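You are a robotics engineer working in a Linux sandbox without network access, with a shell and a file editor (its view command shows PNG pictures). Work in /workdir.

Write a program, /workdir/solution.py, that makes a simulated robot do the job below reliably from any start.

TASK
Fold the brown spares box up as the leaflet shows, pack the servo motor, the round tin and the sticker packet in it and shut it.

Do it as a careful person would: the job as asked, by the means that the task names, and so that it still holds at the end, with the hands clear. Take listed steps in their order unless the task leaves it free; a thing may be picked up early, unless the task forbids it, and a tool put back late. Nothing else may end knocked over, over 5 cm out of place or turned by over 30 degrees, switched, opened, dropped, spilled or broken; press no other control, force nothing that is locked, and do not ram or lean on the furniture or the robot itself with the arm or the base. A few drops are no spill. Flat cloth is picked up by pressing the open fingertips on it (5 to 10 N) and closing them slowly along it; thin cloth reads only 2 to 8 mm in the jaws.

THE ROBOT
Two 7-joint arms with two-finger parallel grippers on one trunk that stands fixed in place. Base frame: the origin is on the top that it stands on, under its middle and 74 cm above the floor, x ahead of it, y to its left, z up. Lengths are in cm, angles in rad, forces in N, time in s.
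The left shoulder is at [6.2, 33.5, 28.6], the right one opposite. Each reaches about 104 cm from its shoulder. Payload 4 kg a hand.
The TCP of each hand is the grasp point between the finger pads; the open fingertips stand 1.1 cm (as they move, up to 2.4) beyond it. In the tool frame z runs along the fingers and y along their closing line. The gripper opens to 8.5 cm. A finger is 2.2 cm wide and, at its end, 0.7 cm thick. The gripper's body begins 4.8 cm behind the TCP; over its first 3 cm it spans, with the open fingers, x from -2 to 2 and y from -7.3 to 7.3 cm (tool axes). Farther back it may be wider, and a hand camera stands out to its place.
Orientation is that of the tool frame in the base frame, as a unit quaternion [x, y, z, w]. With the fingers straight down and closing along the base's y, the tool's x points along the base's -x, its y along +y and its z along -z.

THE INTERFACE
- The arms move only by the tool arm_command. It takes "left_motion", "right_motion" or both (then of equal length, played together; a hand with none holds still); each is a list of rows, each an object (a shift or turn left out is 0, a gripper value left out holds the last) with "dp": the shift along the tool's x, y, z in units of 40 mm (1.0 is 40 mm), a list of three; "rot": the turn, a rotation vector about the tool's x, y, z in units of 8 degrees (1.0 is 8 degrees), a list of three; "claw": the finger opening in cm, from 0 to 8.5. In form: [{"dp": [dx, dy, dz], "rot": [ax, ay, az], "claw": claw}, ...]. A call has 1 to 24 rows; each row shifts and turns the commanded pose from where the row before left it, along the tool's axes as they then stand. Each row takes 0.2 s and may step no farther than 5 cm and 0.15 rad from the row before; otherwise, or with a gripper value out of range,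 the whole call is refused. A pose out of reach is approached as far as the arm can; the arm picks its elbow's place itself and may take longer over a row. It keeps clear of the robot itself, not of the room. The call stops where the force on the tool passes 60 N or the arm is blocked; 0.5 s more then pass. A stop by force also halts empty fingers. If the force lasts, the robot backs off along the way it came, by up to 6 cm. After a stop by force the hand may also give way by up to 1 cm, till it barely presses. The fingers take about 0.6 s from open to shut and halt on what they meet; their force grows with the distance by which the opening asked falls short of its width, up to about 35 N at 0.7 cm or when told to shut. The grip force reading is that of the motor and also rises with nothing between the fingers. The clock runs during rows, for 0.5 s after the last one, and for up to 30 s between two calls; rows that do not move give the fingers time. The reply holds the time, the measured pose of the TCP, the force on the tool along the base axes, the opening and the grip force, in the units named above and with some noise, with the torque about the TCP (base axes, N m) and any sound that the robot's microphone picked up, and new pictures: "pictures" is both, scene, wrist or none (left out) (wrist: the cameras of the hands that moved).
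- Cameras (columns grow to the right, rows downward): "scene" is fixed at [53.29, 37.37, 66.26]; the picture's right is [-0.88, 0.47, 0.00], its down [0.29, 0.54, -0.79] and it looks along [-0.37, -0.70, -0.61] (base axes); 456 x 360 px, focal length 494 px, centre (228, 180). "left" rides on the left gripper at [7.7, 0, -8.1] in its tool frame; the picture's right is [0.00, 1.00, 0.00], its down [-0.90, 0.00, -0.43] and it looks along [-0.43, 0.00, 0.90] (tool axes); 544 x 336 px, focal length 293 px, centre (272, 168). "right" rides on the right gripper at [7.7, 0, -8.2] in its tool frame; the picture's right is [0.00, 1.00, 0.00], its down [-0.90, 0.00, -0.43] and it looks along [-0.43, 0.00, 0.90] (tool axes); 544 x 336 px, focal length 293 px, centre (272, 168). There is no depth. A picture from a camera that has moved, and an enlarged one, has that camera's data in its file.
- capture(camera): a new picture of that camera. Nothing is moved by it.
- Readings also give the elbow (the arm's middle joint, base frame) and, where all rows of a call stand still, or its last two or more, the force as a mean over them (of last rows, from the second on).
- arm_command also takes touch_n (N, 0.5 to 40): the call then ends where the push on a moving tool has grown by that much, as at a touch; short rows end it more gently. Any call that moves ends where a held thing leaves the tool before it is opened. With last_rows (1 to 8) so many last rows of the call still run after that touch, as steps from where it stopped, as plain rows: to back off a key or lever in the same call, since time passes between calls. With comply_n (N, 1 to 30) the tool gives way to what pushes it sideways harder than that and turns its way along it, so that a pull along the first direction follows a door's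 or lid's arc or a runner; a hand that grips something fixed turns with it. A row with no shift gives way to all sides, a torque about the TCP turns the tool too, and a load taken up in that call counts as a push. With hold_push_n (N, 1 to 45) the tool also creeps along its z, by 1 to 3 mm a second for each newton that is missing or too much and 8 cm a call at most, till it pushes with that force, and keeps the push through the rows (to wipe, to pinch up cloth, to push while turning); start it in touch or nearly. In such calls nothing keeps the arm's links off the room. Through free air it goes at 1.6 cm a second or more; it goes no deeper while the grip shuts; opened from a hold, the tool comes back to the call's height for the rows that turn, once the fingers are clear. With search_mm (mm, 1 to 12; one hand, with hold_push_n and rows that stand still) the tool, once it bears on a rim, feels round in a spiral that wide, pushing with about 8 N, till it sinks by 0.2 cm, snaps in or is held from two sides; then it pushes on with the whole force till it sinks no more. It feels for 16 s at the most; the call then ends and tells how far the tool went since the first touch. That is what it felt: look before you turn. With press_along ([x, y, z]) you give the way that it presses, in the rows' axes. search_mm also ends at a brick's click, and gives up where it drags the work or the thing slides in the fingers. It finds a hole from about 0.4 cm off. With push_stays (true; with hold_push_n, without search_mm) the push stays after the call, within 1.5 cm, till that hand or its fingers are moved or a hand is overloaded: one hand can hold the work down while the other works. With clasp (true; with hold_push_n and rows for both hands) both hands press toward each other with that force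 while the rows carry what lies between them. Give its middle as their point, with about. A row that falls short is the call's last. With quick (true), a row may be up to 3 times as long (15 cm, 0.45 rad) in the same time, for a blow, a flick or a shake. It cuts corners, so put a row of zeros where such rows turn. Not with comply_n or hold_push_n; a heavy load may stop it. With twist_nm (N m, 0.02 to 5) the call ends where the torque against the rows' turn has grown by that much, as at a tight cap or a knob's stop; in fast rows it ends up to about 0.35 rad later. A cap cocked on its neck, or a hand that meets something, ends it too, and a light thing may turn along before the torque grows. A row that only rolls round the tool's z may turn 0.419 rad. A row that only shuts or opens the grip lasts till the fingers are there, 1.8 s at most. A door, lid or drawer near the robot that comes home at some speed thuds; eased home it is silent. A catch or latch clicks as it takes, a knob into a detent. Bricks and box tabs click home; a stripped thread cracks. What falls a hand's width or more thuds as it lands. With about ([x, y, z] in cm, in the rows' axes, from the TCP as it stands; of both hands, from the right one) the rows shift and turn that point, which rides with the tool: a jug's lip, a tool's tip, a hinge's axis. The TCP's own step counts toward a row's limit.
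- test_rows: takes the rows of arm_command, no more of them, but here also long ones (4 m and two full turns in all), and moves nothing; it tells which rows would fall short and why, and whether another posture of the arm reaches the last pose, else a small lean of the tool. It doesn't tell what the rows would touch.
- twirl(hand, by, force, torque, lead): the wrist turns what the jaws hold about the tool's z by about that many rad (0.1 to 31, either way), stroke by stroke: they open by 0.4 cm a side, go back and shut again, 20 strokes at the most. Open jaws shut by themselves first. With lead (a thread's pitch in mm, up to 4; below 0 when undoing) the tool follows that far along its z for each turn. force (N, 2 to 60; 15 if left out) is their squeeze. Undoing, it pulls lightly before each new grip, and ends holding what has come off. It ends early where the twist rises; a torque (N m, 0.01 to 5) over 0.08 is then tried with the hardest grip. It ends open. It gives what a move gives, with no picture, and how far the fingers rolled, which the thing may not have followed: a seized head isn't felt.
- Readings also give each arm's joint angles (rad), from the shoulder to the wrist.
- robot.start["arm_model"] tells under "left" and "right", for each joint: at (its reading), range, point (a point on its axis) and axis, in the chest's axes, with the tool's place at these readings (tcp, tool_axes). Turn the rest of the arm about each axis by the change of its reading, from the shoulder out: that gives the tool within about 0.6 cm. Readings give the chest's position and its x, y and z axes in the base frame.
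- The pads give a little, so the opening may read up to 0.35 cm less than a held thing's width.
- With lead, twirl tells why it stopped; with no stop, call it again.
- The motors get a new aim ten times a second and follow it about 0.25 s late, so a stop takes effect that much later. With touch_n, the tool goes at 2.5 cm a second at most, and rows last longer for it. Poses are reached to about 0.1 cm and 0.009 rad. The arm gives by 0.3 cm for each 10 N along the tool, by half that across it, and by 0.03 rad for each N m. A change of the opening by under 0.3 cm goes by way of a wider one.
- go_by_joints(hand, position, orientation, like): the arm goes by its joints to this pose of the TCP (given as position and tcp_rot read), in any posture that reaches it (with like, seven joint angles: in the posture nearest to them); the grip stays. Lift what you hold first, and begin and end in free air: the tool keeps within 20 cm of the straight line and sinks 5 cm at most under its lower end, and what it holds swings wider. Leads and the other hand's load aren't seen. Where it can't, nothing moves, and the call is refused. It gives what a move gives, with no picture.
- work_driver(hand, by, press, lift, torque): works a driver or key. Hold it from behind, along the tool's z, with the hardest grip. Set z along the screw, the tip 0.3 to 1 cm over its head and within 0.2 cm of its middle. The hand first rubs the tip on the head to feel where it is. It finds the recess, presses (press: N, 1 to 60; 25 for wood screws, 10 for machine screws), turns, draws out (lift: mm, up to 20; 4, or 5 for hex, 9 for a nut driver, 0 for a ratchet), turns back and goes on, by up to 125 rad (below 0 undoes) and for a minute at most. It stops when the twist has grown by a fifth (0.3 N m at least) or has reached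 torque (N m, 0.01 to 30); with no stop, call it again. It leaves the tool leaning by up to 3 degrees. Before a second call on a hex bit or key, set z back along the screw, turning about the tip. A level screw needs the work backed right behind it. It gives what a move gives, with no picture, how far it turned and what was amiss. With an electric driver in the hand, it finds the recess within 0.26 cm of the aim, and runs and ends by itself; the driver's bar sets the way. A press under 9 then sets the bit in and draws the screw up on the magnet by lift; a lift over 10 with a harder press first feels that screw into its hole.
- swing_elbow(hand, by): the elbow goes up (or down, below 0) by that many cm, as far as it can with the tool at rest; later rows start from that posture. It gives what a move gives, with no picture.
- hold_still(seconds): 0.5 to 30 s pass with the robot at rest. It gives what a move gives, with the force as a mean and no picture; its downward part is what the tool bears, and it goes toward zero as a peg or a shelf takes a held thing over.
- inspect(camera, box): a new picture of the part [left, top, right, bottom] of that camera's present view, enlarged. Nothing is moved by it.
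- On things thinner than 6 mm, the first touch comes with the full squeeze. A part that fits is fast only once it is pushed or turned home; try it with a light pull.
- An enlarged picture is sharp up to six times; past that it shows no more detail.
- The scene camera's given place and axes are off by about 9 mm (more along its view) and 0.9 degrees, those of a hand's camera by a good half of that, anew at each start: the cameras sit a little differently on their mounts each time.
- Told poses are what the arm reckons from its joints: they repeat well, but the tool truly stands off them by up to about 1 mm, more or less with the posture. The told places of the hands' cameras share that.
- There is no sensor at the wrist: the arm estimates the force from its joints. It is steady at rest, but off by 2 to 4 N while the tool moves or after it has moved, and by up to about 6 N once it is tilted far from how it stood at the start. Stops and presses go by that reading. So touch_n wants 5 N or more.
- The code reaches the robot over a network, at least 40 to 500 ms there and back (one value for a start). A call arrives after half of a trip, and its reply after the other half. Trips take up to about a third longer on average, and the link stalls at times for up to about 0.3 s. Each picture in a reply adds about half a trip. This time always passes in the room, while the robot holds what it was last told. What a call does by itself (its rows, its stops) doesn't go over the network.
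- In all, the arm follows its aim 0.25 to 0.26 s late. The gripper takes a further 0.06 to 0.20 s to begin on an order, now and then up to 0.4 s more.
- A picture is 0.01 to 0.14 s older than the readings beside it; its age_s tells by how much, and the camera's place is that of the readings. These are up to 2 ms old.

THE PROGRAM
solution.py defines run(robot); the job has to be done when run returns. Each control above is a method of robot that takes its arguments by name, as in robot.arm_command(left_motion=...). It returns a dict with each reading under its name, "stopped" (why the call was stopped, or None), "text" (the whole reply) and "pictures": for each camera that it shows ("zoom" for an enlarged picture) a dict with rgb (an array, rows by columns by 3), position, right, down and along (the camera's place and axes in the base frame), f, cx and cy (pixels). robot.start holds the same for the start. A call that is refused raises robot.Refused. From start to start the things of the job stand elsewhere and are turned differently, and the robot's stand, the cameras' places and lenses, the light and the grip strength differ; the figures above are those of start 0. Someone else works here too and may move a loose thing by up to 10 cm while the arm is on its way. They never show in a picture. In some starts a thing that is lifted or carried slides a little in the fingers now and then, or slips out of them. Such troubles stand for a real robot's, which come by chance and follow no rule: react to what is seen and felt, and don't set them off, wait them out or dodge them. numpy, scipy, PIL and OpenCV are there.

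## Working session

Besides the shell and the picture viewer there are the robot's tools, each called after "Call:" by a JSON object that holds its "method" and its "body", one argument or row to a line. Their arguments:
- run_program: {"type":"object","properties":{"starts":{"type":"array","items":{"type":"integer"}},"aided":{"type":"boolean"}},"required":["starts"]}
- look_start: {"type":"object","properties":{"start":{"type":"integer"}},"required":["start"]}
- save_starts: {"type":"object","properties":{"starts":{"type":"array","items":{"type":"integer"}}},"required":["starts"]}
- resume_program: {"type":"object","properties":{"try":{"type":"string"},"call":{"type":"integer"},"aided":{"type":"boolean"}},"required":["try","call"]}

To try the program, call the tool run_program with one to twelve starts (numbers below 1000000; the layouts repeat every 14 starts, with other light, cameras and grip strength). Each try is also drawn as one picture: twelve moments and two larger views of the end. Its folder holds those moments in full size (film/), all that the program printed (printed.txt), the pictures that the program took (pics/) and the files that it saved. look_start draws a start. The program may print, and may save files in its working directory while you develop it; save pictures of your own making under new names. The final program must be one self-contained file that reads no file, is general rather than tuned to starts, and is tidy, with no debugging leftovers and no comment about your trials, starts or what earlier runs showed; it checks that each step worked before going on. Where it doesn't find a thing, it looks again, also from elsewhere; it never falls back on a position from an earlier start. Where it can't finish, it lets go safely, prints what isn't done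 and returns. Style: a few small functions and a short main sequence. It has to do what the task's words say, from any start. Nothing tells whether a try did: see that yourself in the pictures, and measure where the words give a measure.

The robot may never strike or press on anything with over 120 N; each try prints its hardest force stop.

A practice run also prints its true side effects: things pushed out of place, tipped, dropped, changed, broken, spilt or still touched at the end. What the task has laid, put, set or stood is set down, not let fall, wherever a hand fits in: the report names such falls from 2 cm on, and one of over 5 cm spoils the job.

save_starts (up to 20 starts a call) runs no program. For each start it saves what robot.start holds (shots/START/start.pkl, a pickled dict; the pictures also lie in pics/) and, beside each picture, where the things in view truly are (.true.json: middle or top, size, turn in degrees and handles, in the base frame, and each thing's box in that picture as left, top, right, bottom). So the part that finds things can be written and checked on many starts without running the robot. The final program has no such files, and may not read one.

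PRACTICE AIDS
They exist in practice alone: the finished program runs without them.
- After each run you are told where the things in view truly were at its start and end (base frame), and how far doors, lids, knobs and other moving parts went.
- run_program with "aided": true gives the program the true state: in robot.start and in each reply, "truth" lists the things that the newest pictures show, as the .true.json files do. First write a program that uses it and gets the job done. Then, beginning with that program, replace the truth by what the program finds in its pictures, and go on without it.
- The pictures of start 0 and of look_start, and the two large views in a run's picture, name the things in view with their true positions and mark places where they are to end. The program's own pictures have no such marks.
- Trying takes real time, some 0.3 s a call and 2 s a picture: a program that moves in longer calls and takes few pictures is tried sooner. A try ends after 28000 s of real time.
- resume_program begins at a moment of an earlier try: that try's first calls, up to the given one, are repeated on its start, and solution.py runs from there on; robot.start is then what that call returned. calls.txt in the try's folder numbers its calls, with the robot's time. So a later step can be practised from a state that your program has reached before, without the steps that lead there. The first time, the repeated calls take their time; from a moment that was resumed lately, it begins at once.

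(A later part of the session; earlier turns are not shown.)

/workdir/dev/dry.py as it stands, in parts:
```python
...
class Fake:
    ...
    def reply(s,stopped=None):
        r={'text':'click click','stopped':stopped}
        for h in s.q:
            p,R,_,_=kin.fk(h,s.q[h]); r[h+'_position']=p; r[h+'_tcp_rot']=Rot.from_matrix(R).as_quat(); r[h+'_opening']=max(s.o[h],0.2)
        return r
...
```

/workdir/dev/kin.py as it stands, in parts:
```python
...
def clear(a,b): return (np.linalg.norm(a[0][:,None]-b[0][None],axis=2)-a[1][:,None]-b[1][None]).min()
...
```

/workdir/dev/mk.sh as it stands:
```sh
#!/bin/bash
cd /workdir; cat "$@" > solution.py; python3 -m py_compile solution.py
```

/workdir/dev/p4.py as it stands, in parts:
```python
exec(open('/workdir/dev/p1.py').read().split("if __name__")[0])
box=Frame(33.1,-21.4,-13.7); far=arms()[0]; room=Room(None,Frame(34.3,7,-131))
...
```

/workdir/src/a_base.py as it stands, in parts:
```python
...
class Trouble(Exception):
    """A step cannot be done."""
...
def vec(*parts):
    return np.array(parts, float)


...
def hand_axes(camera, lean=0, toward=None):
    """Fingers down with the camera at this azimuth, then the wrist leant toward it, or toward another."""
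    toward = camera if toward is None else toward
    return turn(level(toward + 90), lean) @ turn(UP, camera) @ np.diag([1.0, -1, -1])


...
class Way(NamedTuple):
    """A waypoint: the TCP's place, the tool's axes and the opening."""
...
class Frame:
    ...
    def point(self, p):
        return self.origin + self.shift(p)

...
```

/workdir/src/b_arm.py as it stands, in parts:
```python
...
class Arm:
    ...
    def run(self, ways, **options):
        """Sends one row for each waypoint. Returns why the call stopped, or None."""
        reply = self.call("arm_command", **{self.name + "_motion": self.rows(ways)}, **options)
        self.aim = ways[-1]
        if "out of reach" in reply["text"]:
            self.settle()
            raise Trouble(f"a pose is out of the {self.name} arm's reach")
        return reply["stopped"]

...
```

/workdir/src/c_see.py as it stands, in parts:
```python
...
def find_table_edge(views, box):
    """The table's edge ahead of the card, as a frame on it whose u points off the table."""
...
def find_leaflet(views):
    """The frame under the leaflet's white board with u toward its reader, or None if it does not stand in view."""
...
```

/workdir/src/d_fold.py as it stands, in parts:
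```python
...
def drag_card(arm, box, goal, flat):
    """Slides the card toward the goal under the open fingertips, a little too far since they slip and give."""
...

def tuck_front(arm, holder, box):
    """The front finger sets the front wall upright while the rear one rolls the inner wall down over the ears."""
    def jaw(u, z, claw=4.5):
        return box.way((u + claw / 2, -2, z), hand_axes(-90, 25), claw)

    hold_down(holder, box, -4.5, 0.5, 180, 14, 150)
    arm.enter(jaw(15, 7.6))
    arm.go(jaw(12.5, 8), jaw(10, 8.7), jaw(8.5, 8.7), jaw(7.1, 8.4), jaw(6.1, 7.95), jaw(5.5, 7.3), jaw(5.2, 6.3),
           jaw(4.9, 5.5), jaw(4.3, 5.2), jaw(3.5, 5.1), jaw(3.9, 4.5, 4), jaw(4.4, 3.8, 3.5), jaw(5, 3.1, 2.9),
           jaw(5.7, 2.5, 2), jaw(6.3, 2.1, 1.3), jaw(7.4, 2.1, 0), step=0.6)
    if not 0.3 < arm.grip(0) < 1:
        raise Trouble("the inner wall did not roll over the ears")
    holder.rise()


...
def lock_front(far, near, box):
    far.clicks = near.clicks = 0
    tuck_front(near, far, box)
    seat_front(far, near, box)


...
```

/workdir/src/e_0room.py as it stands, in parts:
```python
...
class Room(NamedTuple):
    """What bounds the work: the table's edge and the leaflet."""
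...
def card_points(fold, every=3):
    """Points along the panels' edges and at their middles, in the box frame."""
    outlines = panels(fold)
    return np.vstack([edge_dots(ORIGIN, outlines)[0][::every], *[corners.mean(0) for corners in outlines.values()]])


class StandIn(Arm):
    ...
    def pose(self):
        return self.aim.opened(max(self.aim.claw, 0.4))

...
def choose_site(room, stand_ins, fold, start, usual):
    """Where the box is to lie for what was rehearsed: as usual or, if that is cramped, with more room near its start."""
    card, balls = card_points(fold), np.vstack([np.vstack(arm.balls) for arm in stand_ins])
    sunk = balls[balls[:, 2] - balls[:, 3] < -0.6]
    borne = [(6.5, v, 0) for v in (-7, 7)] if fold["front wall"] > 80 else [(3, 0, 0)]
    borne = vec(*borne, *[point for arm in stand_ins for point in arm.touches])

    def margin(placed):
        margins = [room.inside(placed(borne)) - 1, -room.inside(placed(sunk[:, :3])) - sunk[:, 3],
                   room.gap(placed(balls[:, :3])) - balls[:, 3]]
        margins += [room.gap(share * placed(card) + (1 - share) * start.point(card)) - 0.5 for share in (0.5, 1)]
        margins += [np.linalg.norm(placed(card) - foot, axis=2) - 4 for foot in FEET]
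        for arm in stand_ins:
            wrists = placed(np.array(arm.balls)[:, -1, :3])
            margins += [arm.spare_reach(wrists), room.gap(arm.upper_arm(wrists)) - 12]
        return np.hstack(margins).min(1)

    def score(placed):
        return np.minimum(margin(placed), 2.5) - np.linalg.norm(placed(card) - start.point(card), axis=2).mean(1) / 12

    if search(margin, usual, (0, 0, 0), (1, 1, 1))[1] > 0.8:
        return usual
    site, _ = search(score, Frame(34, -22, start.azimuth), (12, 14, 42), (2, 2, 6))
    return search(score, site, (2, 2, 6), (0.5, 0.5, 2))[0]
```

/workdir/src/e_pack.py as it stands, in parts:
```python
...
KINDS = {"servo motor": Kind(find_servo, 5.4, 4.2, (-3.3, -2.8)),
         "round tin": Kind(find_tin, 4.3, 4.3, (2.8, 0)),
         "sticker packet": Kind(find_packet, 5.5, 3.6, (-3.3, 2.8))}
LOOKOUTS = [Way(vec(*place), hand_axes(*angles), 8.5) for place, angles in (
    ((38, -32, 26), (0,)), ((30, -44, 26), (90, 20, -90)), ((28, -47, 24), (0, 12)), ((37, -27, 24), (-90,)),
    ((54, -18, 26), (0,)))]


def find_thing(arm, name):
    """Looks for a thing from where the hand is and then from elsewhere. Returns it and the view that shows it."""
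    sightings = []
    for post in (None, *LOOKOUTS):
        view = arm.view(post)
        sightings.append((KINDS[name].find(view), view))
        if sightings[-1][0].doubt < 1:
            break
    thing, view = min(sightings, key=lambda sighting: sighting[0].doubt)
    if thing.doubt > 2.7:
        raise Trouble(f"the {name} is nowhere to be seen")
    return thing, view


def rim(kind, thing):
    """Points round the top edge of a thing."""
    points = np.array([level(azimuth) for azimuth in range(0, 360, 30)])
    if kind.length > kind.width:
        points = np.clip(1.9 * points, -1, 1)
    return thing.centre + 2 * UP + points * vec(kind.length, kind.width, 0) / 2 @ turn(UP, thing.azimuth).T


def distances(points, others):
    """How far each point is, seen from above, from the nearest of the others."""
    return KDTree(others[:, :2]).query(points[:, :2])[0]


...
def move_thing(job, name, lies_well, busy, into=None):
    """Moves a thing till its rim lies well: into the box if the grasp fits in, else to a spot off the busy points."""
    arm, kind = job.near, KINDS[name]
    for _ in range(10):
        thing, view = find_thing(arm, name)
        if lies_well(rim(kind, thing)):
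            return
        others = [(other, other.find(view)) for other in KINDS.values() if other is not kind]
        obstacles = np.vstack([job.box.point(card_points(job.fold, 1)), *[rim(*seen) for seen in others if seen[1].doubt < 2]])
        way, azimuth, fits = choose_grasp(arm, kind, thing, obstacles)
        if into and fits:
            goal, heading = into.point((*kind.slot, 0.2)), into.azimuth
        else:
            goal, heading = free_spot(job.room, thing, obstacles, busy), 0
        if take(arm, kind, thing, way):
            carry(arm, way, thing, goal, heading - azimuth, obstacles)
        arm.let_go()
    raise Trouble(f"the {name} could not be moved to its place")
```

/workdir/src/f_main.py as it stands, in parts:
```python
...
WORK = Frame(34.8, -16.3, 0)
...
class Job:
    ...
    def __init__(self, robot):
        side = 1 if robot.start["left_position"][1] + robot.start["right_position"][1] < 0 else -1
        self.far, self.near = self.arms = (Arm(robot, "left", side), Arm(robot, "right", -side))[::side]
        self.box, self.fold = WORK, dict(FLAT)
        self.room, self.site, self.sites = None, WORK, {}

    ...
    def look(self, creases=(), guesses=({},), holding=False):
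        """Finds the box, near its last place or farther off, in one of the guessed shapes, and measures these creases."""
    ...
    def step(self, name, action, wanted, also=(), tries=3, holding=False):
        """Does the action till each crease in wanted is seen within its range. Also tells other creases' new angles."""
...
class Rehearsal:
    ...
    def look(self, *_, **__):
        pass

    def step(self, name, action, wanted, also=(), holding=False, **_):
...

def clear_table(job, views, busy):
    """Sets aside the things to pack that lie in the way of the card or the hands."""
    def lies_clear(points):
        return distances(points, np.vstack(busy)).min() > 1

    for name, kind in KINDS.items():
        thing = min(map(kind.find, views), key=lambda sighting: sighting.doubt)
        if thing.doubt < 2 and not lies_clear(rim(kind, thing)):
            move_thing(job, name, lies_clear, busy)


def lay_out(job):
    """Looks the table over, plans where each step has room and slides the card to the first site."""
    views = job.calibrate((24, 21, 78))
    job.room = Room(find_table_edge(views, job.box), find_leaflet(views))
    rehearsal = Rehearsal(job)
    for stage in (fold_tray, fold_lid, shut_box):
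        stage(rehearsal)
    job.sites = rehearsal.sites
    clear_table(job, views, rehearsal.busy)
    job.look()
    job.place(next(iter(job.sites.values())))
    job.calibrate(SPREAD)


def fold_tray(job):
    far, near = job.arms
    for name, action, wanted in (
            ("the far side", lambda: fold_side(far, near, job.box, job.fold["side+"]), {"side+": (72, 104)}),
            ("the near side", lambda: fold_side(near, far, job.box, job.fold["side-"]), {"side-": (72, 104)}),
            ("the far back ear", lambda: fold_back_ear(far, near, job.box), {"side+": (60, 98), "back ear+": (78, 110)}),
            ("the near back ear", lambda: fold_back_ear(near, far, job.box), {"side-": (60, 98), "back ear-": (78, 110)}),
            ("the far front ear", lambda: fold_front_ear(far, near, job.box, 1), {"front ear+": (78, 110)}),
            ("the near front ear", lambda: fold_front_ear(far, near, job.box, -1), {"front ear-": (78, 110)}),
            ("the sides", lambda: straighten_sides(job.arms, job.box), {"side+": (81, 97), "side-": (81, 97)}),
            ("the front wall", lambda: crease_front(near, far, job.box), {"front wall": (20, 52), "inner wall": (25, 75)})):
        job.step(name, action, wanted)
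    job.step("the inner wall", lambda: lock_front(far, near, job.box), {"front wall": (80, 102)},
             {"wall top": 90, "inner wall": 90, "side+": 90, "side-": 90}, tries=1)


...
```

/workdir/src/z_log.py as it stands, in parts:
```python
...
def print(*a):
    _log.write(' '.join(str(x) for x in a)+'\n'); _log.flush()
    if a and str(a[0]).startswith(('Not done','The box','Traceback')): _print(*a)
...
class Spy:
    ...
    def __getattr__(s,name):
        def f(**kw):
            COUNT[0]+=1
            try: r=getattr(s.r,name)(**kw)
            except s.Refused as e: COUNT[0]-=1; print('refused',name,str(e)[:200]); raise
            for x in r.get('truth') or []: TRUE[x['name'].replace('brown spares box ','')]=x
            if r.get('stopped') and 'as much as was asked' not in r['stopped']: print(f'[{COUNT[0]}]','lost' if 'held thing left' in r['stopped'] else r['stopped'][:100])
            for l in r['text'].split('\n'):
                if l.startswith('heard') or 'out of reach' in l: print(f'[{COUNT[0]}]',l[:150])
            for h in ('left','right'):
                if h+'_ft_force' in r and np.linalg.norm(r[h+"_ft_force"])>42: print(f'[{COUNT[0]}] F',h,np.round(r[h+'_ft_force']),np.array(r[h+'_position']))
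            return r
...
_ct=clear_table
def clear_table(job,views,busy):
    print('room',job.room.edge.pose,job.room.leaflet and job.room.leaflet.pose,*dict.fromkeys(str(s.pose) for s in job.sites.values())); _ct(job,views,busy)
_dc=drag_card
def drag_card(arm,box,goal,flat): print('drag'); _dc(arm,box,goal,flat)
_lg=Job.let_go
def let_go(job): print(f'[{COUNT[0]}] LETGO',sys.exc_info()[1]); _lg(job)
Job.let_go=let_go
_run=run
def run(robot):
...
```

```bash
cd /workdir; python3 - <<'E'
def sub(path, old, new):
    s=open(path).read(); assert s.count(old)==1,(path,old,s.count(old)); open(path,'w').write(s.replace(old,new))
def between(path,a,b,new):
    s=open(path).read(); i=s.index(a); j=s.index(b,i) if b else len(s); open(path,'w').write(s[:i]+new+s[j:])
sub('src/e_0room.py','[1] > 0.8:','[1] > 1.2:')
sub('src/e_0room.py','[(6.5, v, 0) for v in (-7, 7)]','[(6, v, 0) for v in (-7, 7)]')
sub('dev/p1.py','[(6.5, v, 0) for v in (-7, 7)]','[(6, v, 0) for v in (-7, 7)]')
sub('src/b_arm.py','''        if "out of reach" in reply["text"]:''','''        if "out of reach" in reply["text"] and np.linalg.norm(self.pose.p - self.aim.p) > 1:''')
p='src/e_pack.py'
between(p,'LOOKOUTS = ','def rim','''LOOKOUTS = [Way(vec(*place), hand_axes(*angles), 8.5) for place, angles in (
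    ((38, -32, 26), (0,)), ((30, -44, 26), (90, 20, -90)), ((28, -47, 24), (0, 12)), ((37, -27, 24), (-90,)))]


def find_thing(arm, name, last):
    """Looks for a thing from where the hand is, over its last place and from elsewhere. Returns it and that view."""
    over_last = [Way(last.centre + vec(4, 0, 22), hand_axes(0), 8.5)] if last else []
    sightings = []
    for post in (None, *over_last, *LOOKOUTS):
        with suppress(Trouble):
            view = arm.view(post)
            sightings.append((KINDS[name].find(view), view))
        if sightings[-1][0].doubt < 1:
            break
    thing, view = min(sightings, key=lambda sighting: sighting[0].doubt)
    if thing.doubt > 2.7:
        raise Trouble(f"the {name} is nowhere to be seen")
    return thing, view


def sight_things(views):
    """The things that these views show well enough, by name."""
    best = {name: min(map(kind.find, views), key=lambda thing: thing.doubt) for name, kind in KINDS.items()}
    return {name: thing for name, thing in best.items() if thing.doubt < 2}


''')
sub(p,'''        thing, view = find_thing(arm, name)
''','''        thing, view = find_thing(arm, name, job.things.get(name))
        job.things[name] = thing
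''')
sub(p,'''        others = [(other, other.find(view)) for other in KINDS.values() if other is not kind]
        obstacles = np.vstack([job.box.point(card_points(job.fold, 1)), *[rim(*seen) for seen in others if seen[1].doubt < 2]])
''','''        others = [rim(KINDS[other], seen) for other, seen in {**job.things, **sight_things([view])}.items() if other != name]
        obstacles = np.vstack([job.box.point(card_points(job.fold, 1)), *others])
''')
p='src/f_main.py'
sub(p,'self.room, self.site, self.sites = None, WORK, {}','self.room, self.site, self.sites, self.things = None, WORK, {}, {}')
between(p,'def clear_table','def lay_out','''def clear_table(job, busy):
    """Sets aside the things to pack that lie in the way of the card or the hands."""
    def lies_clear(points):
        return distances(points, np.vstack(busy)).min() > 0.8

    for name, thing in list(job.things.items()):
        if not lies_clear(rim(KINDS[name], thing)):
            move_thing(job, name, lies_clear, busy)
            job.look()


''')
sub(p,'''    job.room = Room(find_table_edge(views, job.box), find_leaflet(views))
''','''    job.room, job.things = Room(find_table_edge(views, job.box), find_leaflet(views)), sight_things(views)
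''')
sub(p,'''    clear_table(job, views, rehearsal.busy)
    job.look()
''','''    clear_table(job, rehearsal.busy)
''')
sub('src/d_fold.py','''    far.clicks = near.clicks = 0
    tuck_front''','''    tuck_front''')
sub(p,'''    job.step("the inner wall", lambda: lock_front(far, near, job.box), {"front wall": (80, 102)},
             {"wall top": 90, "inner wall": 90, "side+": 90, "side-": 90}, tries=1)''','''    far.clicks = near.clicks = 0
    job.step("the inner wall", lambda: lock_front(far, near, job.box), {"front wall": (80, 102)},
             {"wall top": 90, "inner wall": 90, "side+": 90, "side-": 90})''')
sub('src/z_log.py','def clear_table(job,views,busy):','def clear_table(job,busy):')
sub('src/z_log.py',"*dict.fromkeys(str(s.pose) for s in job.sites.values())); _ct(job,views,busy)","*[f'{k[:3]}{t.centre[:2]}' for k,t in job.things.items()]); print(*dict.fromkeys(str(s.pose) for s in job.sites.values())); _ct(job,busy)")
sub('src/z_log.py',"if r.get('stopped') and 'as much as was asked' not in r['stopped']: print(f'[{COUNT[0]}]','lost' if","if r.get('stopped') and 'as much as was asked' not in r['stopped'] and not DRAG: print(f'[{COUNT[0]}]','lost' if")
sub('src/z_log.py',"def drag_card(arm,box,goal,flat): print('drag'); _dc(arm,box,goal,flat)","DRAG=[]\ndef drag_card(arm,box,goal,flat):\n    print('drag'); DRAG.append(1)\n    try: _dc(arm,box,goal,flat)\n    finally: DRAG.clear()")
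E
python3 dev/p1.py | tail -11 | cut -c1-200; python3 dev/p3.py | sed 's/.*||//'; cat src/f_main.py
```

```text
side+ [ 38.5 -31.5 -38. ] borne 1.3 | side+ l upper 1.9 @[ 0.  15.5  2.3] | side+ l leaf 1.1 ball8 @[ 0.  15.5  2.3] | side+ r reach 1.4 @[-0.  -3.4  2. ]
side- [ 38.  -27.5 -26. ]
be+ [ 38.  -27.5 -26. ] borne 1.5
be- [ 40.  -27.5 -24. ]
fe+ [ 40.  -27.5 -24. ]
fe- [ 40.  -27.5 -24. ]
straight [ 37. -31. -34.] | straight r reach 2.5 @[ 1.5 -9.5  4.9]
crease [ 39.5 -29.  -24. ]
lock [ 37.5 -24.  -18. ]
raise [ 33.5 -22.  -14. ] card 2.1 base 1.1 | raise l reach 2.1 @[0.5 8.1 6.3] | raise l upper 1.2 @[0.5 8.1 6.3] | raise r reach 1.1 @[-7.5 -4.6 19.4] | wing+ l leaf 1.0 ball8 @[-1.5 18.  22.6] | win
shut [ 38.5 -23.    4. ] borne 1.1 card 0.9 | shut l upper 1.8 @[5.7 1.7 8. ] | shut l leaf 1.0 ball6 @[5.7 1.7 8. ] | shut r reach 1.1 @[-10.4  -3.5   7.5]
 [ 21.3 -42.1] d0.2 gap 1.7 [ 42.1 -27.6] d0.1 gap 0.0[ 55. -14.   0.][8.4 5.9 5.9] [ 34.3 -35.1] d0.0 gap 0.0[60. -7.  0.][ 7.5  7.2 13.8]
 [ 20.9 -41.6] d1.1 gap 2.0 [ 42.1 -27.8] d0.1 gap 0.0[ 55. -13.   0.][8.2 6.5 6.3] [ 34.5 -35.1] d0.1 gap 0.0[60. -6.  0.][ 7.4  7.8 14.2]
 [ 21.5 -42. ] d0.5 gap 2.3 [ 42.  -27.8] d0.1 gap 0.0[ 56. -14.   0.][10.   5.4  5.7] [ 34.5 -35.2] d0.0 gap 0.0[60. -6.  0.][ 8.   8.3 14.5]
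 [ 20.9 -41.8] d1.3 gap 2.1 [ 42.  -27.4] d0.1 gap 0.0[ 55. -13.   0.][8.2 6.4 6.3] [ 34.5 -34.9] d0.1 gap 0.0[60. -6.  0.][ 7.4  7.7 14.2]
# ---------------------------------------------------------------- the job

WORK = Frame(34.8, -16.3, 0)
SPREAD = (13, 13, 36)


def posts(arm, site):
    """Where a hand's camera sees the site, as far as in reach: from its own side, the front and the other side."""
    ways = [site.tcp_way((u, v * arm.side, z), hand_axes(camera * arm.side, lean), 8.5)
            for u, v, z, camera, lean in ((-4, 18, 28, 90, 15), (8, 4, 26, 0, 5), (-4, -3, 28, -90, 0))]
    return [way for way in ways if arm.spare_reach(way.wrist()) > 0]


def expected(wanted, also):
    return dict(also, **{crease: np.mean(span) for crease, span in wanted.items()})


class Job:
    """What is known of the box: where it lies, how far each crease is folded and where each step is to be done."""

    def __init__(self, robot):
        side = 1 if robot.start["left_position"][1] + robot.start["right_position"][1] < 0 else -1
        self.far, self.near = self.arms = (Arm(robot, "left", side), Arm(robot, "right", -side))[::side]
        self.box, self.fold = WORK, dict(FLAT)
        self.room, self.site, self.sites, self.things = None, WORK, {}, {}

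    def views(self, count):
        """Pictures by both hands from so many of their posts, or with none from where they are."""
        if not count:
            return [arm.view() for arm in self.arms]
        for arm in self.arms[::-1]:
            with suppress(Trouble):
                arm.stand_at(posts(arm, self.site)[0])
        return [arm.view(post) for arm in self.arms for post in posts(arm, self.site)[count - 1::-1]]

    def look(self, creases=(), guesses=({},), holding=False):
        """Finds the box, near its last place or farther off, in one of the guessed shapes, and measures these creases."""
        for count in (0, 0) if holding else (1, 3):
            views, fits = self.views(count), []
            for guess, moved in product(guesses, (False, True)):
                fold = {**self.fold, **guess}
                near = search_card(views, fold, self.box, SPREAD) if moved else self.box
                fits.append(measure_card(views, near, fold, creases))
                if fits[-1][2] > 0.82:
                    break
            box, fold, share = max(fits, key=lambda fit: fit[2])
            if share > 0.6:
                self.box, self.fold = box, fold
                return
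        raise Trouble("the box is not seen in the shape that it should have")

    def calibrate(self, spread):
        """Finds the flat card and learns from it how the hands' cameras sit on their mounts. Returns the views."""
        views = self.views(3)
        near = fit_card(views, search_card(views, self.fold, self.box, spread), self.fold, (20, 10))[0]
        self.box, _, share = fit_card(views, near, self.fold, (10, 6, 3, 2, 2), [arm.mount for arm in self.arms])
        if share < 0.6:
            raise Trouble("the flat box is not seen clearly")
        return views

    def place(self, site):
        """Slides the box to a site, in legs so short that it is found again after each."""
        self.site = site
        for leeway in np.linspace(0.9, 1.8, 8):
            if np.all(np.abs(self.box.pose - site.pose) < leeway * vec(1, 1, 3)):
                return
            goal = self.box.toward(site, 16 / max(np.linalg.norm(site.origin - self.box.origin), 16))
            drag_card(self.far, self.box, goal, not any(self.fold.values()))
            self.box = goal
            self.look()
        raise Trouble("the box would not slide to where both hands reach it")

    def step(self, name, action, wanted, also=(), tries=3, holding=False):
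        """Does the action till each crease in wanted is seen within its range. Also tells other creases' new angles."""
        for _ in range(tries):
            if name in self.sites:
                self.place(self.sites[name])
            before, trouble = dict(self.fold), None
            try:
                action()
            except Trouble as error:
                if holding:
                    raise
                trouble = error
                self.let_go()
            after = expected(wanted, also)
            self.look(list(wanted), (before, after) if trouble else (after, before), holding)
            if not trouble and all(low <= self.fold[crease] <= high for crease, (low, high) in wanted.items()):
                return
        raise trouble or Trouble(f"{name} would not fold")

    def let_go(self):
        """Frees both hands, a shut one that may be holding the card down last."""
        for arm in sorted(self.arms, key=lambda arm: -arm.pose.claw):
            with suppress(Trouble):
                arm.let_go(4)


class Rehearsal:
    """Takes the job's place to choose a site for each step and to gather the points that must be kept clear."""

    def __init__(self, job):
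        self.far, self.near = self.arms = [StandIn(arm) for arm in job.arms]
        self.box, self.fold, self.room = ORIGIN, dict(job.fold), job.room
        self.start, self.usual, self.sites, self.busy = job.box, WORK, {}, []

    def look(self, *_, **__):
        pass

    def step(self, name, action, wanted, also=(), holding=False, **_):
        with suppress(Trouble):
            action()
        if holding:
            return
        site = self.sites[name] = choose_site(self.room, self.arms, self.fold, self.start, self.usual)
        self.busy += [self.start.toward(site, share).point(card_points(self.fold)) for share in np.linspace(0, 1, 12)]
        for arm in self.arms:
            self.busy += [site.point(ball[:3]) for ball in np.vstack(arm.balls) if ball[2] - ball[3] < 2.2]
            arm.balls, arm.touches = [], []
        self.start = self.usual = site.moved(self.box.origin)
        self.box, self.fold = ORIGIN, {**self.fold, **expected(wanted, also)}


def clear_table(job, busy):
    """Sets aside the things to pack that lie in the way of the card or the hands."""
    def lies_clear(points):
        return distances(points, np.vstack(busy)).min() > 0.8

    for name, thing in list(job.things.items()):
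        if not lies_clear(rim(KINDS[name], thing)):
            move_thing(job, name, lies_clear, busy)
            job.look()


def lay_out(job):
    """Looks the table over, plans where each step has room and slides the card to the first site."""
    views = job.calibrate((24, 21, 78))
    job.room, job.things = Room(find_table_edge(views, job.box), find_leaflet(views)), sight_things(views)
    rehearsal = Rehearsal(job)
    for stage in (fold_tray, fold_lid, shut_box):
        stage(rehearsal)
    job.sites = rehearsal.sites
    clear_table(job, rehearsal.busy)
    job.place(next(iter(job.sites.values())))
    job.calibrate(SPREAD)


def fold_tray(job):
    far, near = job.arms
    for name, action, wanted in (
            ("the far side", lambda: fold_side(far, near, job.box, job.fold["side+"]), {"side+": (72, 104)}),
            ("the near side", lambda: fold_side(near, far, job.box, job.fold["side-"]), {"side-": (72, 104)}),
            ("the far back ear", lambda: fold_back_ear(far, near, job.box), {"side+": (60, 98), "back ear+": (78, 110)}),
            ("the near back ear", lambda: fold_back_ear(near, far, job.box), {"side-": (60, 98), "back ear-": (78, 110)}),
            ("the far front ear", lambda: fold_front_ear(far, near, job.box, 1), {"front ear+": (78, 110)}),
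            ("the near front ear", lambda: fold_front_ear(far, near, job.box, -1), {"front ear-": (78, 110)}),
            ("the sides", lambda: straighten_sides(job.arms, job.box), {"side+": (81, 97), "side-": (81, 97)}),
            ("the front wall", lambda: crease_front(near, far, job.box), {"front wall": (20, 52), "inner wall": (25, 75)})):
        job.step(name, action, wanted)
    far.clicks = near.clicks = 0
    job.step("the inner wall", lambda: lock_front(far, near, job.box), {"front wall": (80, 102)},
             {"wall top": 90, "inner wall": 90, "side+": 90, "side-": 90})


def crease_lid(job):
    """Raises the back wall and, with the lid held upright, folds the wings and then the flap."""
    (far, near), box = job.arms, job.box
    raise_back_wall(far, near, box, job.fold["back wall"])
    job.box = box.moved(1.1 * U)
    job.look(["back wall"], [{"back wall": 77, "lid": 13}], holding=True)
    for arm, holder, wing in ((far, near, "wing+"), (near, far, "wing-")):
        pinch(holder, "the lid")
        job.step(f"the {arm.name} wing", lambda: fold_wing(arm, box), {wing: (80, 112)}, holding=True)
        if arm is far:
            hand_lid_over(near, far, box)
    fold_flap(far, near, job.box)


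def fold_lid(job):
    job.step("the wings and the flap", lambda: crease_lid(job),
             {"back wall": (15, 49), "wing+": (78, 114), "wing-": (78, 114), "flap": (40, 80)}, {"lid": 0}, tries=4)


def fill_box(job):
    """Slides the empty box to where it will be shut and packs the things clear of where wings and flap come down."""
    def lies_inside(points):
        u, v, _ = job.box.local(points).T
        return -8 < u.min() and u.max() < 6.2 and np.abs(v).max() < 7

    job.place(job.sites.pop("the lid"))
    for name in KINDS:
        move_thing(job, name, lies_inside, (), job.box)


def shut_box(job):
    job.look(["back wall"])
    job.step("the lid", lambda: shut_lid(job.far, job.near, job.box, job.fold["back wall"]),
             {"back wall": (80, 100), "lid": (80, 100)}, {"flap": 88}, tries=1)
    if job.fold["back wall"] + job.fold["lid"] < 175:
        raise Trouble("the lid stands ajar")


def run(robot):
    job = Job(robot)
    stages = {"laying the card out": lay_out, "folding the tray": fold_tray, "folding the lid": fold_lid,
              "packing": fill_box, "shutting the box": shut_box}
    for done, stage in enumerate(stages.values()):
        try:
            stage(job)
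        except Trouble as trouble:
            job.let_go()
            print(f"Not done: {', '.join(list(stages)[done:])} ({trouble}).")
            return
    print("The box is folded, packed and shut.")
```

```bash
cd /workdir; dev/mk.sh src/[a-f]_*.py src/z_log.py; mkdir -p dev/src_v3; cp src/*.py dev/src_v3/
```

```text
(no output)
```

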